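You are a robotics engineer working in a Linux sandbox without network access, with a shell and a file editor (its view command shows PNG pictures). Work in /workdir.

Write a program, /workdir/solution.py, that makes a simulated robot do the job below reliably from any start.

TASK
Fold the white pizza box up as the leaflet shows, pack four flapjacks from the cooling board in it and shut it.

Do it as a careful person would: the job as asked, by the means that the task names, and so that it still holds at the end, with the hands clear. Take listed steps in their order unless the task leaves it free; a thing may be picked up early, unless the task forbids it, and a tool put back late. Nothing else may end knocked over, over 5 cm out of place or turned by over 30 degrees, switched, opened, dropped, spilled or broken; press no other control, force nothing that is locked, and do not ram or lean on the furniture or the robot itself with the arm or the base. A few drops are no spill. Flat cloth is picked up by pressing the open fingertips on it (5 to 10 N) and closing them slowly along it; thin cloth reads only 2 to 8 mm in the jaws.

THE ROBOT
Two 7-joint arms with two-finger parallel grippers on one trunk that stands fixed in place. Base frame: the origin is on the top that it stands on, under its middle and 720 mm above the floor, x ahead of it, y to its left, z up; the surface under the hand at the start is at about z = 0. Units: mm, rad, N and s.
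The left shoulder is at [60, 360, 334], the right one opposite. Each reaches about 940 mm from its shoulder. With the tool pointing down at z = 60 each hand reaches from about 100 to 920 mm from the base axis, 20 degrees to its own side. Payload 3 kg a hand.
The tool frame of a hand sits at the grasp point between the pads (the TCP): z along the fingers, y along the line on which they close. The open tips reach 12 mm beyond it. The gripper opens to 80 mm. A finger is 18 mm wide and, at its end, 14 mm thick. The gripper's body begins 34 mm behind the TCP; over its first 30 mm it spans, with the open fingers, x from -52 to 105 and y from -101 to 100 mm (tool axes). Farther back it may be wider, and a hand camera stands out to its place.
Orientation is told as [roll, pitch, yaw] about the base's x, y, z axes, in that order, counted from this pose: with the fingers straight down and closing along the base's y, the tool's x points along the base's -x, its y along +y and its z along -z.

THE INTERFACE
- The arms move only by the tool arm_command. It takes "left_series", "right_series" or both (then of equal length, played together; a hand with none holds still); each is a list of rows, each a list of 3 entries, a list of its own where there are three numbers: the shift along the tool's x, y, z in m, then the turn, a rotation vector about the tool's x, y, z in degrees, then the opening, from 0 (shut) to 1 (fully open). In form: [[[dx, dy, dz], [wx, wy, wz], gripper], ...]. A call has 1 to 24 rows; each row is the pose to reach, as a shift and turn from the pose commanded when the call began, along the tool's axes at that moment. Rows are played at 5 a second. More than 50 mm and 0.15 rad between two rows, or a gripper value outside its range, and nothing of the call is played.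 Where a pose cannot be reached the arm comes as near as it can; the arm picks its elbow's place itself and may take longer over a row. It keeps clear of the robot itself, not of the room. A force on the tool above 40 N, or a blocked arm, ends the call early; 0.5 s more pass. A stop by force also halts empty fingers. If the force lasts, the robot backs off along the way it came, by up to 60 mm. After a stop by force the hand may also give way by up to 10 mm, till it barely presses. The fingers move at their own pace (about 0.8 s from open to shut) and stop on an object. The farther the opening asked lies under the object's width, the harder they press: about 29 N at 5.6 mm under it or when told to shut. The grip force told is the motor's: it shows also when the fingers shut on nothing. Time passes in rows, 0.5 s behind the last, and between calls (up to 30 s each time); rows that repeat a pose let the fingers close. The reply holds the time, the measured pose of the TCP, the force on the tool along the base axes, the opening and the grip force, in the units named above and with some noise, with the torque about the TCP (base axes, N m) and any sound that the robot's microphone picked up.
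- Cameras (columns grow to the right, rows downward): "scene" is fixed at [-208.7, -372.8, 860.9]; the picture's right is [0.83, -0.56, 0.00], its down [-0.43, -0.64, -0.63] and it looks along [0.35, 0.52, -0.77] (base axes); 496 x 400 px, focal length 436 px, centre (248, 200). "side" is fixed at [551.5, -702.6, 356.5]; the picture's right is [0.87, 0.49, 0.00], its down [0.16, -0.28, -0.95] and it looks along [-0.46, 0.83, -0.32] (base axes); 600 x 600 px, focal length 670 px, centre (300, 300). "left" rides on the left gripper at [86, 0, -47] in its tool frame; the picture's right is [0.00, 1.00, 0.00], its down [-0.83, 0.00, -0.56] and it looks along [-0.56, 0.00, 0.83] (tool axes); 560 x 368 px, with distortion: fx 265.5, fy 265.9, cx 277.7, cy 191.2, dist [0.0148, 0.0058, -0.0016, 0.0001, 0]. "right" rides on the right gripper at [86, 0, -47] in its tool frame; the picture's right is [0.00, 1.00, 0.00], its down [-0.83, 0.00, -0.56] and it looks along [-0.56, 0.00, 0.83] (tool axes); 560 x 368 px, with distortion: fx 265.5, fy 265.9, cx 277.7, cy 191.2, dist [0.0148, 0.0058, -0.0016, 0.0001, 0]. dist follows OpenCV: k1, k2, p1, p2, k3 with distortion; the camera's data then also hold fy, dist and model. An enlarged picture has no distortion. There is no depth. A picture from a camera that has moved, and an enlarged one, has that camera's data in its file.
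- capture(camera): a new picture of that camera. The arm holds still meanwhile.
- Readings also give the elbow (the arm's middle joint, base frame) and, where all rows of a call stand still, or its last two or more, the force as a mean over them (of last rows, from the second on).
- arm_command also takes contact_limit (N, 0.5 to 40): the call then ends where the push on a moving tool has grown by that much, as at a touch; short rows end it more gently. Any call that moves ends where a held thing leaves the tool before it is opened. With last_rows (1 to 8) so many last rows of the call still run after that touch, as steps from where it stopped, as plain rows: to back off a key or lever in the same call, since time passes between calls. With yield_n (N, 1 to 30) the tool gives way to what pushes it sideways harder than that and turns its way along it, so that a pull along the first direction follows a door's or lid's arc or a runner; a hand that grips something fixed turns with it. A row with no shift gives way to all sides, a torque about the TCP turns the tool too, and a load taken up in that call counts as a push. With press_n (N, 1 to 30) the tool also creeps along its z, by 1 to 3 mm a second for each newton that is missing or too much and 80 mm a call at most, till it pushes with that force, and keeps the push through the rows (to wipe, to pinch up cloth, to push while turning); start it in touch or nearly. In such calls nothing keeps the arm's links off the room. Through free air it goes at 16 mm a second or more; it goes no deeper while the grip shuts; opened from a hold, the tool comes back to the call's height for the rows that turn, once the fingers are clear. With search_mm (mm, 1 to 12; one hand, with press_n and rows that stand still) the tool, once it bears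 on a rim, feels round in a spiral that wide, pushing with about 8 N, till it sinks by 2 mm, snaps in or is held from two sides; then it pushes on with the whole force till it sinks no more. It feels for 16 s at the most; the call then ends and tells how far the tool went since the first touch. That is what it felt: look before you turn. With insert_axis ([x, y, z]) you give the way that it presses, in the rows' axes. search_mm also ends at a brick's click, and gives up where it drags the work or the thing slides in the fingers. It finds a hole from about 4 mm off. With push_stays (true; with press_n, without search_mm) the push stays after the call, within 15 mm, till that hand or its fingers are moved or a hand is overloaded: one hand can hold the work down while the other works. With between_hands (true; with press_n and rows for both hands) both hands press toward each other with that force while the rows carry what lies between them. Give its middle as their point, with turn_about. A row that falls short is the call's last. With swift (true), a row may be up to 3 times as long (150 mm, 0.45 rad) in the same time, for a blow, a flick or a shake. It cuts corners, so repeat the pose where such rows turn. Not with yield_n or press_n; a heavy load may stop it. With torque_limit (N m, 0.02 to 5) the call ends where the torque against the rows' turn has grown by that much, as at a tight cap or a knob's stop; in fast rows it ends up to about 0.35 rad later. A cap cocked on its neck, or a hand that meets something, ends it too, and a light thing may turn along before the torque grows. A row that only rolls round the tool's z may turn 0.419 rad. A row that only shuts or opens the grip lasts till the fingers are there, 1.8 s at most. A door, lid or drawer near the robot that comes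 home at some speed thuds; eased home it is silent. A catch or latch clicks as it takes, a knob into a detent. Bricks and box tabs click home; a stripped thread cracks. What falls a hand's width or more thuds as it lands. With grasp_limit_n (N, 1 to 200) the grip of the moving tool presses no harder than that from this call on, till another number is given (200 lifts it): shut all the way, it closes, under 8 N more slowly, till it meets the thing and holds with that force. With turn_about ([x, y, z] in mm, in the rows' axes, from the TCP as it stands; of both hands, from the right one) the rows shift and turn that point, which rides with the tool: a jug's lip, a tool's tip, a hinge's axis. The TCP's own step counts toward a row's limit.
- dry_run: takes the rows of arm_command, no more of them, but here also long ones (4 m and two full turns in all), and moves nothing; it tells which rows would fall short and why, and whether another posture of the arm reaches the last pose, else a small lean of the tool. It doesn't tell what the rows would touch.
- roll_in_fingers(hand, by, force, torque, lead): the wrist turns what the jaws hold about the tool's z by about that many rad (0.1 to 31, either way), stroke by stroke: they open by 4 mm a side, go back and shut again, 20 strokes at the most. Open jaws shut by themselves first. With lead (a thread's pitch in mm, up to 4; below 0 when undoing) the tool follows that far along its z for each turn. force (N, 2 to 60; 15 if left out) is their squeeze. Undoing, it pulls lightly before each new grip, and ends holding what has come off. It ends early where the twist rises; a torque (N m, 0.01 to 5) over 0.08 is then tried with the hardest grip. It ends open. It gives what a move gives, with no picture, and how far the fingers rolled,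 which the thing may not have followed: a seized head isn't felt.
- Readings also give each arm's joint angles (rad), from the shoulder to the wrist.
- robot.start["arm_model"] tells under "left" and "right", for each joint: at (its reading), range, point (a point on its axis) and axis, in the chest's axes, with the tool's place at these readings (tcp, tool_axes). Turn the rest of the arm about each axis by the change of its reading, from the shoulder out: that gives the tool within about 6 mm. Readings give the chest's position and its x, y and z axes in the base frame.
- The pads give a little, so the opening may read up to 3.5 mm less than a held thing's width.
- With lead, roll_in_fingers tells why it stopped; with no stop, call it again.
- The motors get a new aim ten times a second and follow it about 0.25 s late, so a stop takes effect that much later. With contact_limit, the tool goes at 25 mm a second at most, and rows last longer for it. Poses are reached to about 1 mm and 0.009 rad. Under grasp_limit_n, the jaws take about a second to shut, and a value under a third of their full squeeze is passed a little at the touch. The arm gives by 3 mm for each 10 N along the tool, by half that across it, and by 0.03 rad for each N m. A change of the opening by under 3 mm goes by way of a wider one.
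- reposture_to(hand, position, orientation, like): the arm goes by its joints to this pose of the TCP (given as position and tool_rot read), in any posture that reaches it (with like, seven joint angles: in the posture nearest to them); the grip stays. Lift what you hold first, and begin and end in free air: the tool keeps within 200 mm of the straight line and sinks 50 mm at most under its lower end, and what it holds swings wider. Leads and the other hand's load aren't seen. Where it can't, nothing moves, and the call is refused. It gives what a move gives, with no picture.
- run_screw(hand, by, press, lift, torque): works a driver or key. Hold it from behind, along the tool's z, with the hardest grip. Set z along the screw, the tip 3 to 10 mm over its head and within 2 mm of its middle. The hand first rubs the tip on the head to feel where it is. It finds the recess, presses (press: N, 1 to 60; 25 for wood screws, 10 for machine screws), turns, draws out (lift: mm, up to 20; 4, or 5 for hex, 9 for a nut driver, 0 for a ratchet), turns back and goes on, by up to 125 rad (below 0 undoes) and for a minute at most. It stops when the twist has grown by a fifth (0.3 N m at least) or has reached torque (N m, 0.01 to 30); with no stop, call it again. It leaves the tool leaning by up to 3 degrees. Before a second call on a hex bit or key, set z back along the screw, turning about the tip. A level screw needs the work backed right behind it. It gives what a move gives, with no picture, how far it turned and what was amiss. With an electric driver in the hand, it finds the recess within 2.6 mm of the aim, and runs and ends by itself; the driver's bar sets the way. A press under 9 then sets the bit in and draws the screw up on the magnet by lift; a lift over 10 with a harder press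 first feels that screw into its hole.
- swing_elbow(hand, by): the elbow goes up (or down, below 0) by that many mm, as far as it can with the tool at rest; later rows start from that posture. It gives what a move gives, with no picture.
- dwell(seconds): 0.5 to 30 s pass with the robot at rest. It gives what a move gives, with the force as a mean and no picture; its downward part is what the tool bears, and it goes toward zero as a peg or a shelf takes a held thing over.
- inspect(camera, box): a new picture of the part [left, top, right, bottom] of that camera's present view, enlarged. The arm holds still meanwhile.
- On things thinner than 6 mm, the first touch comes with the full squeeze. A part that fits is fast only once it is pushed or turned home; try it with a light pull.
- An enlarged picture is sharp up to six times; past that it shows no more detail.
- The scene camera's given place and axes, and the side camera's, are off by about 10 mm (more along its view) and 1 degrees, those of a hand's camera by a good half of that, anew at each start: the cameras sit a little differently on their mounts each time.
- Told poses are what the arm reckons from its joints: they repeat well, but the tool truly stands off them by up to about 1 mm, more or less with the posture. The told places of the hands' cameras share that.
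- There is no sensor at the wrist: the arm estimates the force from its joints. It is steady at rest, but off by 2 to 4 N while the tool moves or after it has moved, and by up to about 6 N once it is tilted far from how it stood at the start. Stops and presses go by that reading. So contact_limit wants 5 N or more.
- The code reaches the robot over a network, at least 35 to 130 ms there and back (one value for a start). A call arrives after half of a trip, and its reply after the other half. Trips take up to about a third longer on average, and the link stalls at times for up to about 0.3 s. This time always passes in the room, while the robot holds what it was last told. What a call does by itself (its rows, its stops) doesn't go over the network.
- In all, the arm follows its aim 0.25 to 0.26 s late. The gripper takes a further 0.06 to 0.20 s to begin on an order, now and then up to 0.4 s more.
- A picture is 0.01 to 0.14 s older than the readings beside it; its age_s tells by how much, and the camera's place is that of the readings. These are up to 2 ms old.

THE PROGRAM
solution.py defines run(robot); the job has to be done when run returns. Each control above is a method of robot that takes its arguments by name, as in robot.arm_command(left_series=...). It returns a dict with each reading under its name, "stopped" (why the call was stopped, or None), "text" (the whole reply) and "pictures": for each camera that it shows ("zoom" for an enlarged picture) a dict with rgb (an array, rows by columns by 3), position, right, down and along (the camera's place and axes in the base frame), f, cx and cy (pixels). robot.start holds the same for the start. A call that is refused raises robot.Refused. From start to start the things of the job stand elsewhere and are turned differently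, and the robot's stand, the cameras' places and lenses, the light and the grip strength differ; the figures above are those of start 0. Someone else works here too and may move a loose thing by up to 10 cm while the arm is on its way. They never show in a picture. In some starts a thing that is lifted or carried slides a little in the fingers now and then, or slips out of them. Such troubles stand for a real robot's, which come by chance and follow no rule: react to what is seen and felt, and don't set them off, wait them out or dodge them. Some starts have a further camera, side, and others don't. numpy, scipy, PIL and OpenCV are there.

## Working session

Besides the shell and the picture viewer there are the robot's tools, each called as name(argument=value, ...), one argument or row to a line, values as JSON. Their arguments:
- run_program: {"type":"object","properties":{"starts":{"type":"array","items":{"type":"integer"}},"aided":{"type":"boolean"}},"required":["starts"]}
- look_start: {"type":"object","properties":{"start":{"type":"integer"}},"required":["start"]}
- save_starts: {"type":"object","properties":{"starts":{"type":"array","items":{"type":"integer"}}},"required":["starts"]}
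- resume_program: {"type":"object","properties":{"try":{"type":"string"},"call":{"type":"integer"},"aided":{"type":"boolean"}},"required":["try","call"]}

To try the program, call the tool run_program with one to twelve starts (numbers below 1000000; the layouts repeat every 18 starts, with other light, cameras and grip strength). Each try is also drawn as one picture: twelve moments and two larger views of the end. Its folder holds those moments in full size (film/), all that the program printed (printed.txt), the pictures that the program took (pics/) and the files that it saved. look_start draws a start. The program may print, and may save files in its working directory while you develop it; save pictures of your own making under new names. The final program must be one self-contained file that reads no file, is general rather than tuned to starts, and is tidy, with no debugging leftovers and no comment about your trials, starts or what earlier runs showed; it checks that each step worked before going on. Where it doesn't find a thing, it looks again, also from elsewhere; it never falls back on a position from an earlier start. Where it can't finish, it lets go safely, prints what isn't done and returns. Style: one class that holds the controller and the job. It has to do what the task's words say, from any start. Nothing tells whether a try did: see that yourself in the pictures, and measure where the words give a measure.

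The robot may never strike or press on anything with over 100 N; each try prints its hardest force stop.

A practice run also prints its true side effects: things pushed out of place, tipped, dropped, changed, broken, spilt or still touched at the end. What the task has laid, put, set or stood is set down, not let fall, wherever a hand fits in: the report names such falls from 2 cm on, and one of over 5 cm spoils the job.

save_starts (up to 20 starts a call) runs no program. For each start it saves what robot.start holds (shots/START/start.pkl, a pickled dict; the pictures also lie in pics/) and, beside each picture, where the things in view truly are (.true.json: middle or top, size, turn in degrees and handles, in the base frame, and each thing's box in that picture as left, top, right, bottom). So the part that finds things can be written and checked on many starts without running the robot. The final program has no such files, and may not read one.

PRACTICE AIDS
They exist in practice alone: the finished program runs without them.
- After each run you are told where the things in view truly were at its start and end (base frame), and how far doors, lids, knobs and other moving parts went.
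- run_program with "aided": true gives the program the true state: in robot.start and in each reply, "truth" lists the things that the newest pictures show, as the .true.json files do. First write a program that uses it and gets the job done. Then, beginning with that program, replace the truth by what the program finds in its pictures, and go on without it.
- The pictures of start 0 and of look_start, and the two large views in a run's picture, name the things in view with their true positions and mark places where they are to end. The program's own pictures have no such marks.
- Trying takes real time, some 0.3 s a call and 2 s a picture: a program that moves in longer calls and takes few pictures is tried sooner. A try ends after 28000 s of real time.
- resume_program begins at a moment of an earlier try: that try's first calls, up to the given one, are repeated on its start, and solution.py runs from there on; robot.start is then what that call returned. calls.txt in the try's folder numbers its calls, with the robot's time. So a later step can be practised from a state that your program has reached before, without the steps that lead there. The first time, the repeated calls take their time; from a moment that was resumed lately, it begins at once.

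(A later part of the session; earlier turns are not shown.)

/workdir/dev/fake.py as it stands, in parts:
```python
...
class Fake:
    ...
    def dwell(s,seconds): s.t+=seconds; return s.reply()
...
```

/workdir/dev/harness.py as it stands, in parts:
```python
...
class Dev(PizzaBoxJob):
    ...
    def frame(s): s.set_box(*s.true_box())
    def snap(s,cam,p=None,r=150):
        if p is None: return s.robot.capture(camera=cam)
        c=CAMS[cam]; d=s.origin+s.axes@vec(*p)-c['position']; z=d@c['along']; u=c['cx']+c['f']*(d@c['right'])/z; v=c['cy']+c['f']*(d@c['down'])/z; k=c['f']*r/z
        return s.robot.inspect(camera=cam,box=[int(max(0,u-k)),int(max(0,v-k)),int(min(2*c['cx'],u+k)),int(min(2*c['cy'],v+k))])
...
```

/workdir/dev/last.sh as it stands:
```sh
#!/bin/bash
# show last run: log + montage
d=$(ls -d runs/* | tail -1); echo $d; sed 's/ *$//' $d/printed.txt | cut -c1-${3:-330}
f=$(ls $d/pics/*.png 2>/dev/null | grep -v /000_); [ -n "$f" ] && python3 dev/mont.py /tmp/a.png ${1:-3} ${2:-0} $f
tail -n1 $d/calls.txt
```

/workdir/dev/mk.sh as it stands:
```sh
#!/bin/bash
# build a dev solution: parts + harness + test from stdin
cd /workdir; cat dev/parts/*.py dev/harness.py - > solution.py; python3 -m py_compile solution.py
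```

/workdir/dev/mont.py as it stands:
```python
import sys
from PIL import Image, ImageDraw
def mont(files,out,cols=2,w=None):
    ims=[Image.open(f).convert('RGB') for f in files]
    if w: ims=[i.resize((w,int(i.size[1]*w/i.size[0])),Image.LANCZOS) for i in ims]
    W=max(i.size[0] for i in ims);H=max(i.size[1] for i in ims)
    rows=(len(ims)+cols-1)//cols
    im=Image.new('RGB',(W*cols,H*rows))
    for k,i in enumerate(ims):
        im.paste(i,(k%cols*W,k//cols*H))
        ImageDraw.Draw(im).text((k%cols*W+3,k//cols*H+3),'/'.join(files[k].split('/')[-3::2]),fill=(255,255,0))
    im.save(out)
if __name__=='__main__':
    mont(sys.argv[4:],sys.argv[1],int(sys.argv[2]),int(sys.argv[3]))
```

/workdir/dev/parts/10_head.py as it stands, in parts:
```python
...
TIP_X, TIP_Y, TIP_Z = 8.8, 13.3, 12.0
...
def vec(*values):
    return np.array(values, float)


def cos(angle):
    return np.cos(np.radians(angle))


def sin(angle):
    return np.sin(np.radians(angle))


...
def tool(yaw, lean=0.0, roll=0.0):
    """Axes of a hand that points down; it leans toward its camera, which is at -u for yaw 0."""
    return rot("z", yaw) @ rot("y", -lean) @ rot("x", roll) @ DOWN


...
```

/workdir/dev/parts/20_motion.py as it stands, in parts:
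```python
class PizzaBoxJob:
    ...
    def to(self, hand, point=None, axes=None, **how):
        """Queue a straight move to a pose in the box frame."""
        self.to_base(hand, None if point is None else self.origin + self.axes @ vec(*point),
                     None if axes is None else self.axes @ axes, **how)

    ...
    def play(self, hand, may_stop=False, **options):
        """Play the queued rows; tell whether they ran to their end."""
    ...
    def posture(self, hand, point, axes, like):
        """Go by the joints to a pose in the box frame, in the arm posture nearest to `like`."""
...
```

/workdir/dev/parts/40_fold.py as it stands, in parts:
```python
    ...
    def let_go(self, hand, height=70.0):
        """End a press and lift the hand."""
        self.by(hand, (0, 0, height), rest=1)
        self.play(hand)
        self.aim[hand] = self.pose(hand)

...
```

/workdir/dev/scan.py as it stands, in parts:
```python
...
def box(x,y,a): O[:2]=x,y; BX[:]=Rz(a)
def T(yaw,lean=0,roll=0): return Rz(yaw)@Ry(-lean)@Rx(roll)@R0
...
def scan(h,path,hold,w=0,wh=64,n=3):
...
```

```bash
cd /workdir/dev && ./mk.sh <<'E'
def test(j):
    j.frame()
    def corner(u,z,lean=0,**how):
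        axes=tool(180,lean); j.to('right',vec(u,0,z)-axes@vec(-TIP_X,0,TIP_Z),axes,**how)
    corner(280,90); corner(280,20,rest=1); corner(266,20,speed=20); j.play('right')
    for A in ((18,22,26,30),(35,40,45,50,55,60),(65,70,75,80,85,90),(95,100),(105,110)):
        for a in A: corner(120+150*cos(a)-np.clip(a-50,0,20)/5,153*sin(a)-18,np.clip(a-50,0,20),speed=50)
        j.play('right')
    j.robot.dwell(seconds=8)
    j.snap('side',(120,0,60),130)
    for a in range(105,50,-5): corner(120+155*cos(a),153*sin(a)-14,20,speed=50)
    j.play('right')
    j.robot.dwell(seconds=3)
    j.snap('side',(120,0,60),130)
E

```

```text
(no output)
```

resume_program(
  try="037_start14",
  call=197,
  aided=true,
)

```text
start 14: the program ran to its end; ended at 491 s after 11 calls; force stops 0; side effects: bake box is still touched; picture: runs/038_start14/film.png
truly, at the start (base frame, mm): white pizza box middle [148.0, -130.0, 2.0], turned -84.0 degrees; flapjack middle [98.0, 226.0, 19.0], turned -84.0 degrees; white pizza box inside top [150.0, -129.0, 3.0], turned -84.0 degrees; flapjack middle [202.0, 134.0, 19.0], turned -83.0 degrees; flapjack middle [98.0, 134.0, 19.0], turned -87.0 degrees; flapjack middle [202.0, 226.0, 19.0], turned -91.0 degrees; leaflet middle [466.0, 284.0, 133.0], turned -88.0 degrees; white pizza box lid flap middle [434.0, -99.0, 2.0], turned to 0.0 degrees (shut 90.0, open 0.0); white pizza box left lid wing middle [337.0, -22.0, 2.0], turned to 0.0 degrees (shut 90.0, open 0.0); white pizza box lid middle [343.0, -108.0, 2.0], turned to 0.0 degrees (shut 90.0, open 0.0)
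truly, at the end (base frame, mm): white pizza box middle [298.0, -123.0, 2.0], turned -89.0 degrees; flapjack middle [98.0, 226.0, 19.0], turned -84.0 degrees; white pizza box inside top [300.0, -123.0, 3.0], turned -89.0 degrees; flapjack middle [202.0, 134.0, 19.0], turned -83.0 degrees; flapjack middle [98.0, 134.0, 19.0], turned -87.0 degrees; flapjack middle [202.0, 226.0, 19.0], turned -91.0 degrees; white pizza box inner wall middle [223.0, -124.0, 22.0], turned to 96.8 degrees (shut 90.0, open 0.0); white pizza box front wall middle [216.0, -124.0, 21.0], turned to 89.2 degrees (shut 90.0, open 0.0); white pizza box wall top middle [220.0, -124.0, 40.0], turned to 82.1 degrees (shut 90.0, open 0.0); white pizza box lid flap middle [489.0, -121.0, 145.0], turned to 89.1 degrees (shut 90.0, open 0.0); white pizza box lid middle [459.0, -122.0, 73.0], turned to 46.0 degrees (shut 90.0, open 0.0); white pizza box right side middle [299.0, -200.0, 21.0], turned to 88.4 degrees (shut 90.0, open 0.0); white pizza box left side middle [297.0, -46.0, 21.0], turned to 88.2 degrees (shut 90.0, open 0.0); white pizza box left lid wing middle [448.0, -49.0, 83.0], turned to 87.3 degrees (shut 90.0, open 0.0); white pizza box right lid wing middle [449.0, -194.0, 83.0], turned to 88.9 degrees (shut 90.0, open 0.0); white pizza box left back ear middle [379.0, -67.0, 21.0], turned to 81.2 degrees (shut 90.0, open 0.0)
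truly, parts that move: white pizza box lid flap turns from 90 (shut) to 0 (open) degrees: 0 at the start, 0 to 95.1 on the way, 89.1 at the end; white pizza box left lid wing turns from 90 (shut) to 0 (open) degrees: 0 at the start, 0 to 90.8 on the way, 87.3 at the end; white pizza box lid turns from 90 (shut) to 0 (open) degrees: 0 at the start, 0 to 93 on the way, 46 at the end; white pizza box inner wall turns from 90 (shut) to 0 (open) degrees: 96.7 at the start, 96.7 to 96.8 on the way, 96.8 at the end; white pizza box front wall turns from 90 (shut) to 0 (open) degrees: 89.2 at the start, 89.2 to 89.2 on the way, 89.2 at the end; white pizza box wall top turns from 90 (shut) to 0 (open) degrees: 82.2 at the start, 82.1 to 82.2 on the way, 82.1 at the end; white pizza box right side turns from 90 (shut) to 0 (open) degrees: 88.4 at the start, 88.4 to 88.4 on the way, 88.4 at the end; white pizza box left side turns from 90 (shut) to 0 (open) degrees: 88.4 at the start, 88.2 to 88.4 on the way, 88.2 at the end
```

```bash
cd /workdir && dev/last.sh 2
```

```text
runs/038_start14
1 test  t463 R[278.7  -0.1  34.5] F[9 2 3] w0.0 BOX(298,-123,2 y1 t0) fw=89 iw=97 l=15 lbe=80 lf=89 llw=87 ls=88 rlw=89 rs=88 wt=82
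2 test  t465 R[262.4  -0.3  73. ] F[ 8 -1  5] w0.0 l=30 lf=94
3 test  t468 R[205.   -0.  126.8] F[ 4 -1  3] w0.0 l=60 lf=89
4 test  t471 R[129.   -0.6 144. ] F[ 0 -1 -1] w0.0 bw=11 l=81
5 test  t472 R[102.7  -0.7 142.2] F[1 0 0] w0.0 l=93 rbe=78
6 test  t474 R[ 82.4  -0.3 139.7] F[10 -2 11] w0.0 bw=23 l=90
7 test dwel t482 L[-50.9  -0.1  16.3] F[-5  2 20] w64.1 R[ 77.9  -0.1 136.2] F[ 4 -1  5] w0.0 bw=26 l=90 llw=91 rlw=92
8 snap insp t0
9 test  t487 R[222.1  -0.3 119.7] F[-1  1  1] w0.0 l=46 llw=87 rlw=89
10 test dwel t491 L[-50.5  -0.2  16.3] F[-2  1 20] w64.1 R[221.9  -0.2 119.8] F[0 1 0] w0.0
11 snap insp t0

208 491.1 s inspect
```

View /tmp/a.png

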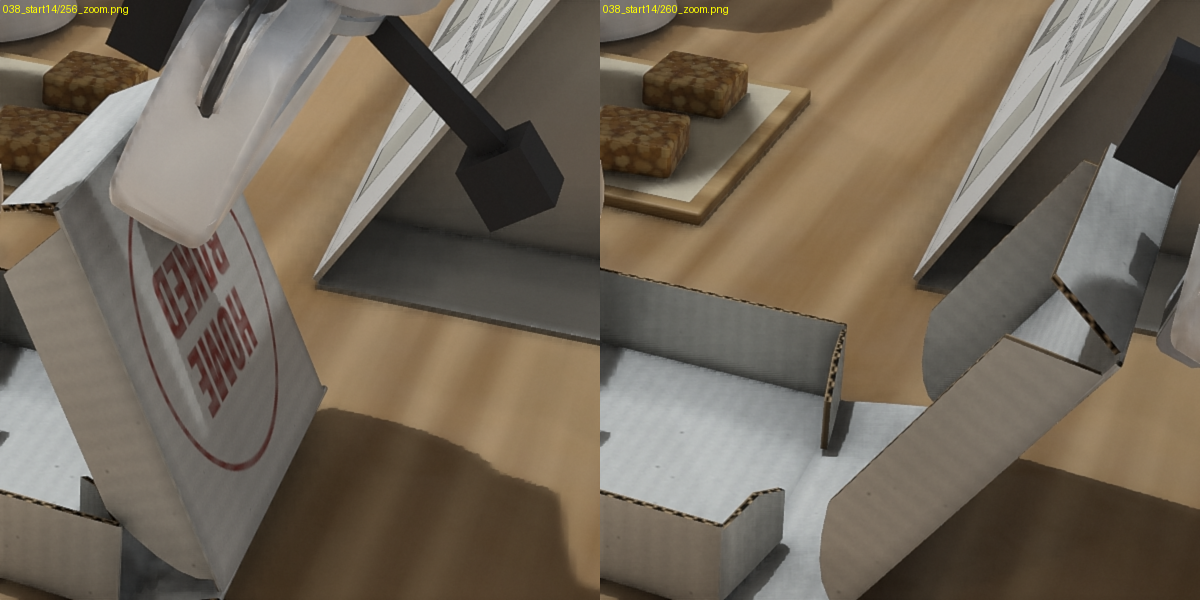

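```bash
cd /workdir/dev && cat > /tmp/s.py <<'E'
import sys; sys.path.insert(0,'/workdir/dev')
from scan import *
for bx,by in ((298,-123),(335,-112)):
  box(bx,by,0); print('BOX',bx,by)
  for v,lean in ((20,30),):
    for R1,R2 in (((180,30),(180,30)),((0,-45),(0,-45))):
      print(R1);scan('right',[((200,0,140),T(*R1)),((110,0,95),T(*R1)),((30,0,85),T(*R2)),((0,0,56),T(*R2))],[((-100,v,80),T(0,lean)),((-97,v,40),T(0,lean))],n=2)
E
python3 /tmp/s.py
```

```text
BOX 298 -123
(180, 30)
right 15 1
   51 left_bbox right_bbox | 20 right_l6b w_wall | -36 left_l5a w_pole | m 0.45 0.38 [1.3, 0.7, -1.0, 2.0, 0.7, 1.4, -3.2] [2.5, 0.6, -1.0, 2.5, -0.0, 0.3, 1.6]
   49 left_l5c right_l5c | 20 right_l6b w_wall | -36 left_l5a w_pole | m 0.41 0.38 [-0.5, 0.7, 1.0, 2.0, -0.3, 1.2, -2.4] [2.5, 0.6, -1.0, 2.5, -0.0, 0.3, 1.6]
(0, -45)
right 15 1
   62 left_bbox right_cam | -32 right_l6b w_wall | -36 left_l5a w_pole | m 0.58 0.38 [0.4, 0.6, -0.0, 1.8, 0.3, 1.5, 0.3] [2.5, 0.6, -1.0, 2.5, -0.0, 0.3, 1.6]
   62 left_bbox right_cam | -32 right_l6b w_wall | -36 left_l5a w_pole | m 0.57 0.38 [0.2, 0.6, 0.2, 1.8, 0.2, 1.5, 0.3] [2.5, 0.6, -1.0, 2.5, -0.0, 0.3, 1.6]
BOX 335 -112
(180, 30)
right 15 2
   50 left_l5c right_l5c | -17 right_l6b w_wall | -29 left_l5a w_pole | m 0.56 0.46 [0.9, 0.6, -0.6, 1.8, 0.5, 1.4, -3.0] [2.4, 0.6, -1.0, 2.5, -0.0, 0.2, 1.5]
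   46 left_l5c right_l5c | -17 right_l6b w_wall | -29 left_l5a w_pole | m 0.55 0.46 [0.8, 0.5, -0.4, 1.9, 0.4, 1.3, -3.0] [2.4, 0.6, -1.0, 2.5, -0.0, 0.2, 1.5]
(0, -45)
right 15 2
   62 left_bbox right_cam | -69 right_l6b w_wall | -29 left_l5a w_pole | m 0.71 0.46 [0.4, 0.7, -0.0, 1.6, 0.3, 1.6, 0.3] [2.4, 0.6, -1.0, 2.5, -0.0, 0.2, 1.5]
   62 left_bbox right_cam | -69 right_l6b w_wall | -29 left_l5a w_pole | m 0.70 0.46 [0.2, 0.7, 0.2, 1.6, 0.2, 1.6, 0.4] [2.4, 0.6, -1.0, 2.5, -0.0, 0.2, 1.5]
```

```bash
cd /workdir/dev && cat > /tmp/s.py <<'E'
import sys; sys.path.insert(0,'/workdir/dev')
from scan import *
for bx,by,a,yw,lean,v in ((298,-123,0,-25,18,0),(298,-123,0,-30,22,5),(300,-110,-25,0,28,0),(320,-80,-25,0,28,0),(300,-60,-20,0,28,0),(300,-50,0,0,28,0)):
  box(bx,by,a); print('BOX',bx,by,a)
  for R1,R2 in (((180,30),(180,30)),):
      scan('right',[((200,0,140),T(*R1)),((110,0,95),T(*R1)),((30,0,85),T(*R2)),((0,0,56),T(*R2))],[((-100+yw*.8,v,80),T(yw,lean)),((-97+yw*.8,v,40),T(yw,lean))],n=1)
E
python3 /tmp/s.py
```

```text
BOX 298 -123 0
right 15 9
   71 left_hand right_hand | 20 right_l6b w_wall | 23 left_cam w_bracket | m 0.48 0.54 [-0.8, 1.2, 1.4, 2.0, -0.8, 1.5, -2.1] [2.0, 0.4, -0.6, 2.5, -0.3, 0.1, 1.3]
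BOX 298 -123 0
right 15 7
   62 left_bbox right_bbox | 20 right_l6b w_wall | -17 left_l5a w_pole | m 0.42 0.50 [0.4, 0.4, -0.0, 2.0, 0.2, 1.2, -2.8] [2.3, 0.5, -0.8, 2.5, 0.4, 0.1, 0.7]
BOX 300 -110 -25
right 15 7
   45 left_l5c right_l5c | 9 right_l6b w_frame | -1 left_l5a w_pole | m 0.37 0.33 [0.3, 0.3, -0.0, 2.3, 0.4, 1.1, -2.7] [2.4, 0.5, -1.0, 2.7, -0.1, -0.1, 1.2]
BOX 320 -80 -25
right 15 11
   50 left_bbox right_bbox | -11 right_l6b w_frame | 16 left_l5a w_pole | m 0.47 0.27 [0.3, 0.3, -0.0, 2.2, 0.4, 1.1, -2.7] [2.3, 0.5, -0.8, 2.7, 0.5, -0.2, 0.6]
BOX 300 -60 -20
right 15 7
   50 left_bbox right_bbox | 5 right_l6b w_frame | 2 left_l5a w_pole | m 0.48 0.23 [0.4, 0.3, -0.0, 2.1, 0.4, 1.1, -2.7] [2.5, 0.5, -1.0, 2.8, 0.3, -0.1, 1.0]
BOX 300 -50 0
right 15 0/workdir/dev/kin.py:73: RuntimeWarning: divide by zero encountered in scalar divide
  d=W*(J.T@np.linalg.solve(J@J.T+1e-5*np.eye(6),e)); d*=min(1,.3/np.abs(d).max())
```

```bash
cd /workdir/dev && ./mk.sh <<'E'
def test(j):
    j.frame()
    j.let_go('left',70)
    ax=tool(-25,18); e=ax@vec(-TIP_X,40+TIP_Y,TIP_Z)
    j.to('left',vec(-92,52,80)-e,ax,jaw=80); j.play('left'); j.posture('left',vec(-92,52,70)-e,ax,[2.0, 0.4, -0.6, 2.5, -0.3, 0.1, 1.3])
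    j.to('left',vec(-90,52,34)-e,speed=60); j.to('left',vec(-83.5,52,34)-e,speed=20); j.play('left')
    def lid(b,l,R,lean,**how):
        f=b+l; axes=tool(180,lean)
        j.to('right',vec(81.5+38.5*cos(b)+R*cos(f)+1.5*sin(f),35,1.5+38.5*sin(b)+R*sin(f)-1.5*cos(f))-axes@vec(-TIP_X,0,TIP_Z),axes,speed=40)
    j.by('right',(8,0,0))
    lid(12,38,150,30); lid(12,42,138,30); j.play('right')
    K=np.array([(12,42,138,30),(25,50,135,33),(40,60,130,40),(30,70,70,40),(50,66,75,40),(70,62,80,35),(86,60,85,30),(87,68,95,30),(87,76,105,30),(87,82,115,25),(88,87,120,25),(89,90,125,25),(90,91,125,25)])
    for a,b in zip(K,K[1:]):
        for t in (.25,.5,.75,1): lid(*(a+(b-a)*t))
        j.play('right')
        if b[1] in (60,76): j.snap('side',(30,0,60),130)
    j.snap('side',(0,0,30),130)
    j.robot.dwell(seconds=10)
    j.by('right',(30,0,100),speed=50); j.play('right')
    j.robot.dwell(seconds=10)
    j.snap('side',(0,0,30),130); j.snap('left')
E

```

```text
(no output)
```

resume_program(
  try="038_start14",
  call=207,
  aided=true,
)

```text
start 14: the program ran to its end; ended at 544 s after 26 calls; force stops 0; side effects: none; picture: runs/039_start14/film.png
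truly, at the start (base frame, mm): white pizza box middle [148.0, -130.0, 2.0], turned -84.0 degrees; flapjack middle [98.0, 226.0, 19.0], turned -84.0 degrees; white pizza box inside top [150.0, -129.0, 3.0], turned -84.0 degrees; flapjack middle [202.0, 134.0, 19.0], turned -83.0 degrees; flapjack middle [98.0, 134.0, 19.0], turned -87.0 degrees; flapjack middle [202.0, 226.0, 19.0], turned -91.0 degrees; leaflet middle [466.0, 284.0, 133.0], turned -88.0 degrees; white pizza box lid flap middle [434.0, -99.0, 2.0], turned to 0.0 degrees (shut 90.0, open 0.0); white pizza box left lid wing middle [337.0, -22.0, 2.0], turned to 0.0 degrees (shut 90.0, open 0.0); white pizza box lid middle [343.0, -108.0, 2.0], turned to 0.0 degrees (shut 90.0, open 0.0)
truly, at the end (base frame, mm): white pizza box middle [297.0, -125.0, 2.0], turned -92.0 degrees; flapjack middle [98.0, 226.0, 19.0], turned -84.0 degrees; white pizza box inside top [298.0, -125.0, 3.0], turned -92.0 degrees; flapjack middle [202.0, 134.0, 19.0], turned -83.0 degrees; flapjack middle [98.0, 134.0, 19.0], turned -87.0 degrees; flapjack middle [202.0, 226.0, 19.0], turned -91.0 degrees; white pizza box wall top middle [218.0, -123.0, 40.0], turned to 76.9 degrees (shut 90.0, open 0.0); white pizza box front wall middle [215.0, -123.0, 21.0], turned to 89.4 degrees (shut 90.0, open 0.0); white pizza box inner wall middle [222.0, -123.0, 22.0], turned to 101.7 degrees (shut 90.0, open 0.0); white pizza box lid flap middle [225.0, -123.0, 21.0], turned to 90.2 degrees (shut 90.0, open 0.0); white pizza box left front ear middle [220.0, -69.0, 21.0], turned to 90.0 degrees (shut 90.0, open 0.0); white pizza box lid middle [301.0, -125.0, 38.0], turned to 90.4 degrees (shut 90.0, open 0.0); white pizza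 box left lid wing middle [300.0, -58.0, 24.0], turned to 109.0 degrees (shut 90.0, open 0.0); white pizza box left side middle [299.0, -48.0, 21.0], turned to 87.4 degrees (shut 90.0, open 0.0); white pizza box right lid wing middle [297.0, -192.0, 24.0], turned to 109.0 degrees (shut 90.0, open 0.0); white pizza box left back ear middle [355.0, -52.0, 20.0], turned to 172.0 degrees (shut 90.0, open 0.0)
truly, parts that move: white pizza box lid flap turns from 90 (shut) to 0 (open) degrees: 0 at the start, 0 to 94.3 on the way, 90.2 at the end; white pizza box left lid wing turns from 90 (shut) to 0 (open) degrees: 0 at the start, 0 to 109.9 on the way, 109 at the end; white pizza box lid turns from 90 (shut) to 0 (open) degrees: 0 at the start, 0 to 93 on the way, 90.4 at the end; white pizza box inner wall turns from 90 (shut) to 0 (open) degrees: 96.7 at the start, 96.7 to 101.7 on the way, 101.7 at the end; white pizza box front wall turns from 90 (shut) to 0 (open) degrees: 89.2 at the start, 89.2 to 90.7 on the way, 89.4 at the end; white pizza box wall top turns from 90 (shut) to 0 (open) degrees: 82.1 at the start, 76.9 to 82.1 on the way, 76.9 at the end; white pizza box right side turns from 90 (shut) to 0 (open) degrees: 88.4 at the start, 87.4 to 88.4 on the way, 87.4 at the end; white pizza box left side turns from 90 (shut) to 0 (open) degrees: 88.4 at the start, 87.4 to 88.4 on the way, 87.4 at the end
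```

```bash
cd /workdir && dev/last.sh 3
```

```text
runs/039_start14
1 let_go  t492 L[-50.9   1.9  78.5] F[-2  0  0] w64.1 BOX(298,-123,2 y0 t0) fw=89 iw=97 l=46 lbe=81 lf=89 llw=87 ls=88 rlw=89 rs=88 wt=82
2 test  t494 L[-125.9    9.2   88.5] F[1 1 1] w79.9 bw=11
3 test repo t495 L[-125.9    8.8   78.7] F[0 1 2] w79.9
4 test  t496 L[-117.5    8.7   42.6] F[0 1 0] w79.9
5 test  t499 R[214.6  35.2 126.5] F[-1 -1  0] w0.0
6 test  t501 R[166.8  35.2 153.7] F[-1  0 -1] w0.0 l=63
7 test  t503 R[104.1  34.9 158.4] F[ 0  0 -1] w0.0 l=83
8 snap insp t0
9 test  t506 R[118.6  35.4  93.9] F[ 0  0 -1] w0.0 bw=15 l=86 rbe=79
10 test  t507 R[ 91.3  34.6 104.2] F[6 0 1] w0.0 BOX(295,-123,6 y0 t3) bw=28 fw=91 l=87 lbe=98 rbe=98
11 test  t510 R[ 56.4  34.6 104.2] F[ 3 -1  0] w0.0 bw=58 l=76 lbe=163 llw=92 rlw=93
12 test  t511 R[28.4 35.1 95.7] F[ 0 -1  0] w0.0 BOX(297,-123,2 y0 t0) bw=65 fw=89 l=83 lbe=172 llw=94 rlw=94
13 snap insp t0
14 test  t512 R[11.9 35.  88.3] F[ 2 -1 -1] w0.0 bw=71 l=86 llw=97 rlw=97
15 test  t514 R[-2.9 35.  78.5] F[1 0 0] w0.0 bw=78 l=87 llw=99 rlw=99
16 snap insp t0
17 test  t515 R[-16.3  35.   71.7] F[2 1 1] w0.0 bw=82 l=88 llw=101 rlw=101
18 test  t517 R[-23.4  34.9  60.2] F[ 1 -2  3] w0.0 bw=88 l=90 llw=106 rlw=106
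19 test  t518 R[-28.5  35.2  53.9] F[ 3 -1  6] w0.0 BOX(295,-125,2 y-1 t0) bw=89 l=92 llw=108 rlw=108
20 test  t520 R[-29.1  35.2  50.9] F[ 3 -2 11] w0.0 iw=100 l=93 llw=110 rlw=110 wt=78
21 snap insp t0
22 test dwel t530 L[-117.2    9.2   42.5] F[-3  1  0] w79.6 R[-30.2  35.3  50.6] F[ 2 -2 11] w0.0 bw=91 iw=102 l=91 wt=77
23 test  t533 R[ -0.7  34.4 147. ] F[-1  0  0] w0.0 BOX(297,-125,2 y-2 t0) lf=90 llw=109 rs=87
24 test dwel t544 L[-116.8    9.1   42.4] F[0 1 1] w79.9 R[ -1.1  34.7 147.1] F[ 0  0 -1] w0.0
25 snap insp t0
26 snap capt t0

233 543.7 s capture
```

View /tmp/a.png

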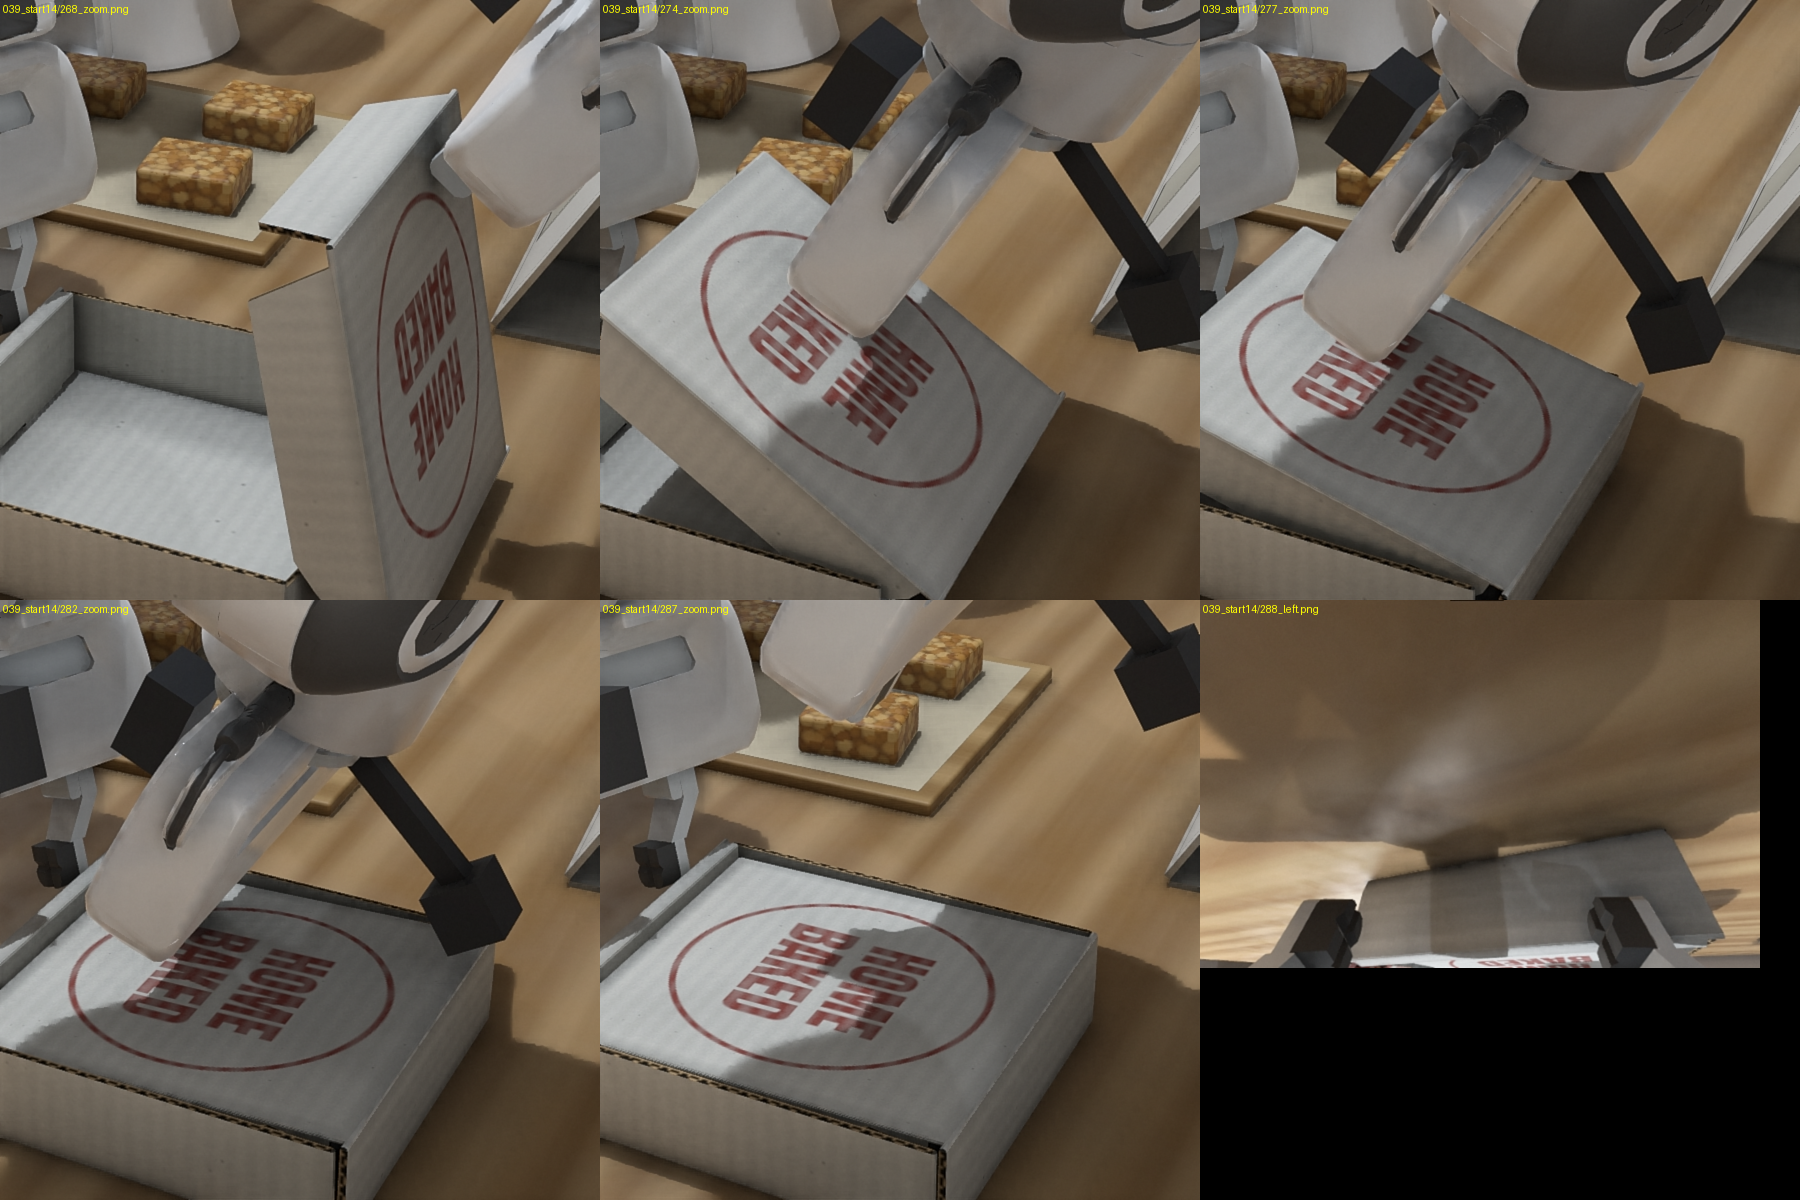

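```bash
cd /workdir/dev && ./mk.sh <<'E'
def test(j):
    j.frame()
    def corner(u,z,lean,v=0,**how):
        axes=tool(180,lean); j.to('right',vec(u,v,z)-axes@vec(-TIP_X,0,TIP_Z),axes,**how)
    def lid(b,l,R,lean,v=0):
        f=b+l; corner(81.5+38.5*cos(b)+R*cos(f)+1.5*sin(f),1.5+38.5*sin(b)+R*sin(f)-1.5*cos(f),lean,v,speed=50)
    def wall(b,r,lean,v=0): corner(81.5+r*cos(b)+1.5*sin(b),1.5+r*sin(b)-1.5*cos(b),lean,v,speed=20)
    def path(K,**kw):
        K=np.array(K,float)
        for a,b in zip(K,K[1:]):
            for t in (.25,.5,.75,1): lid(*(a+(b-a)*t),**kw)
            j.play('right')
    j.by('right',(8,0,0))
    lid(12,38,150,30); lid(12,42,138,30); j.play('right')
    path([(12,42,138,30),(12,84,130,30),(11,84,2,30),(20,76,2,30),(30,66,1,32)])
    for B in ((35,40,45),(50,55,60,65),(70,75,80,85,90),(94,),(98,)):
        for b in B: wall(b,np.interp(b,(30,50),(38,33)),35)
        j.play('right')
    j.robot.dwell(seconds=12); j.snap('side',(50,0,60),130)
    for b in range(90,40,-8): wall(b,33,38)
    j.by('right',(40,0,5),speed=50); j.play('right')
    j.robot.dwell(seconds=4); j.snap('side',(50,0,60),130)
    j.let_go('left',70)
    ax=tool(-25,18); e=ax@vec(-TIP_X,40+TIP_Y,TIP_Z)
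    j.to('left',vec(-92,52,80)-e,ax,jaw=80); j.play('left'); j.posture('left',vec(-92,52,70)-e,ax,[2.0, 0.4, -0.6, 2.5, -0.3, 0.1, 1.3])
    j.to('left',vec(-90,52,35)-e,speed=60); j.to('left',vec(-83.5,52,35)-e,speed=20); j.play('left')
    corner(140,25,35,45)
    for b in range(50,91,5): wall(b,35,30,45)
    j.play('right')
    path([(90,50,0,30),(90,60,6,30),(90,75,12,30),(90,82,20,30),(90,86,40,30),(90,88,80,25),(90,90,125,25),(90,91,125,25)],v=45)
    j.snap('side',(0,0,30),130)
    j.robot.dwell(seconds=10)
    j.by('right',(30,0,100),speed=50); j.play('right')
    j.robot.dwell(seconds=10)
    j.snap('side',(0,0,30),130)
E

```

```text
(no output)
```

resume_program(
  try="038_start14",
  call=207,
  aided=true,
)

```text
start 14: the program ran to its end; ended at 545 s after 24 calls; force stops 1, the hardest at 42 N; side effects: bake box front is still touched; bake box back is still touched; picture: runs/040_start14/film.png
truly, at the start (base frame, mm): white pizza box middle [148.0, -130.0, 2.0], turned -84.0 degrees; flapjack middle [98.0, 226.0, 19.0], turned -84.0 degrees; white pizza box inside top [150.0, -129.0, 3.0], turned -84.0 degrees; flapjack middle [202.0, 134.0, 19.0], turned -83.0 degrees; flapjack middle [98.0, 134.0, 19.0], turned -87.0 degrees; flapjack middle [202.0, 226.0, 19.0], turned -91.0 degrees; leaflet middle [466.0, 284.0, 133.0], turned -88.0 degrees; white pizza box lid flap middle [434.0, -99.0, 2.0], turned to 0.0 degrees (shut 90.0, open 0.0); white pizza box left lid wing middle [337.0, -22.0, 2.0], turned to 0.0 degrees (shut 90.0, open 0.0); white pizza box lid middle [343.0, -108.0, 2.0], turned to 0.0 degrees (shut 90.0, open 0.0)
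truly, at the end (base frame, mm): white pizza box middle [277.0, -126.0, 7.0], turned -91.0 degrees; flapjack middle [98.0, 226.0, 19.0], turned -84.0 degrees; white pizza box inside top [278.0, -126.0, 9.0], turned -91.0 degrees; flapjack middle [202.0, 134.0, 19.0], turned -83.0 degrees; flapjack middle [98.0, 134.0, 19.0], turned -87.0 degrees; flapjack middle [202.0, 226.0, 19.0], turned -91.0 degrees; white pizza box left back ear middle [353.0, -72.0, 32.0], turned to 93.3 degrees (shut 90.0, open 0.0); white pizza box wall top middle [197.0, -124.0, 40.0], turned to 81.3 degrees (shut 90.0, open 0.0); white pizza box front wall middle [194.0, -124.0, 21.0], turned to 90.7 degrees (shut 90.0, open 0.0); white pizza box inner wall middle [201.0, -124.0, 22.0], turned to 97.5 degrees (shut 90.0, open 0.0); white pizza box back wall middle [357.0, -127.0, 32.0], turned to 90.8 degrees (shut 90.0, open 0.0); white pizza box left lid wing middle [283.0, -53.0, 83.0], turned to 86.7 degrees (shut 90.0, open 0.0); white pizza box lid flap middle [220.0, -124.0, 124.0], turned to 89.0 degrees (shut 90.0, open 0.0); white pizza box lid middle [291.0, -126.0, 93.0], turned to 51.3 degrees (shut 90.0, open 0.0); white pizza box left side middle [277.0, -48.0, 26.0], turned to 88.4 degrees (shut 90.0, open 0.0); white pizza box right back ear middle [351.0, -183.0, 32.0], turned to 92.8 degrees (shut 90.0, open 0.0)
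truly, parts that move: white pizza box lid flap turns from 90 (shut) to 0 (open) degrees: 0 at the start, 0 to 89.1 on the way, 89 at the end; white pizza box left lid wing turns from 90 (shut) to 0 (open) degrees: 0 at the start, 0 to 87.3 on the way, 86.7 at the end; white pizza box lid turns from 90 (shut) to 0 (open) degrees: 0 at the start, 0 to 82.5 on the way, 51.3 at the end; white pizza box inner wall turns from 90 (shut) to 0 (open) degrees: 96.8 at the start, 96.8 to 97.5 on the way, 97.5 at the end; white pizza box front wall turns from 90 (shut) to 0 (open) degrees: 89.2 at the start, 89.2 to 90.8 on the way, 90.7 at the end; white pizza box wall top turns from 90 (shut) to 0 (open) degrees: 82.1 at the start, 81.3 to 82.1 on the way, 81.3 at the end; white pizza box right side turns from 90 (shut) to 0 (open) degrees: 88.4 at the start, 88.1 to 88.4 on the way, 88.2 at the end; white pizza box left side turns from 90 (shut) to 0 (open) degrees: 88.2 at the start, 88.2 to 88.4 on the way, 88.4 at the end
```

```bash
cd /workdir && dev/last.sh 4 420
```

```text
runs/040_start14
1 test  t493 R[214.7  -0.  126.9] F[ 0 -1  0] w0.0 BOX(298,-123,2 y1 t0) fw=89 iw=97 l=46 lbe=81 lf=89 llw=87 ls=88 rlw=89 rs=88 wt=82
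2 path  t496 R[120.5  -0.4 145.4] F[ 0 -2  0] w0.0 bw=17 l=79
3 path  t499 R[133.9  -0.   17.7] F[ 2 -1 -1] w0.0 bw=15 l=82 rbe=79
4 path  t501 R[133.2  -0.1  23.3] F[ 1 -1 -2] w0.0 bw=18 l=79
5 path  t502 R[131.7  -0.   27.6] F[ 4 -1 -1] w0.0 bw=25 l=70
6 test  t503 R[126.3  -0.4  33.1] F[13 -2  5] w0.0 bw=36 l=80 rbe=83
7 test  t505 R[116.7  -0.1  41.4] F[13 -3 12] w0.0 bw=54 l=69 lbe=89 rbe=90
8 test  t506 R[101.6  -0.1  47. ] F[ 8 -4 18] w0.0 bw=77 l=60 lbe=88 rbe=88
9 test  t507 R[98.9  0.2 47.6] F[ 7 -3 19] w0.0 bw=81 l=56
10 test  t508 R[97.   0.2 47.8] F[ 8 -4 21] w0.0 bw=84 l=52
11 test dwel t520 L[-51.7   0.   16.6] F[-5  2 20] w64.1 R[96.6  0.9 47.8] F[ 7 -3 21] w0.0
12 snap insp t0
13 test  t525 R[160.8   0.2  31.9] F[-1 -1 -1] w0.0 bw=33 l=50 lbe=82 rbe=81
14 test dwel t530 L[-51.3  -0.1  16.5] F[-6  1 19] w64.1 R[160.8   0.1  31.9] F[-1 -1 -1] w0.0
15 snap insp t0
16 let_go  t531 L[-50.6   2.3  78.2] F[0 0 0] w64.1
17 test  t532 L[-126.4    8.3   89.2] F[0 0 2] w79.9
18 test repo t533 L[-125.9    8.5   79. ] F[0 1 1] w79.9
19 test  t535 L[-117.5    8.7   43.8] F[ 0 -1  0] w79.9
20 test  t539 R[97.3 44.8 43.4] F[4 0 0] w0.0 BOX(298,-124,6 y0 t3) bw=87 lbe=89 rbe=89
21 path  t541 R[92.5 44.6 51.1] F[ 7 -1  0] w0.0 BOX(296,-124,10 y0 t6) bw=91 fw=91
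22 path  t542 R[88.2 44.3 52.3] F[12 -1  0] w0.0 BOX(292,-124,11 y0 t6)
23 path  t543 R[83.8 43.8 52.7] F[20  0  0] w0.0 BOX(288,-124,11 y0 t7) lbe=94 rbe=94
24 path  t545 R[74.2 43.8 56.5] F[6 0 0] w0.0 BOX(277,-125,7 y-1 t4) l=51 lbe=93 rbe=93 stopped in row 4 (right hand): the force on the tool passed its limit at 42 N (the readings are from after the stop); the commanded pose is now the measured one
Traceback (most recent call last):
  File "solution.py", line 410, in path
    j.play('right')
    ~~~~~~^^^^^^^^^
  File "solution.py", line 142, in play
    raise Trouble(f"the {hand} hand was held up: {stop}")
<run_path>.Trouble: the right hand was held up: stopped in row 4 (right hand): the force on the tool passed its limit at 42 N (the readings are from after the stop); the commanded pose is now the measured one

231 545.0 s arm_command
```

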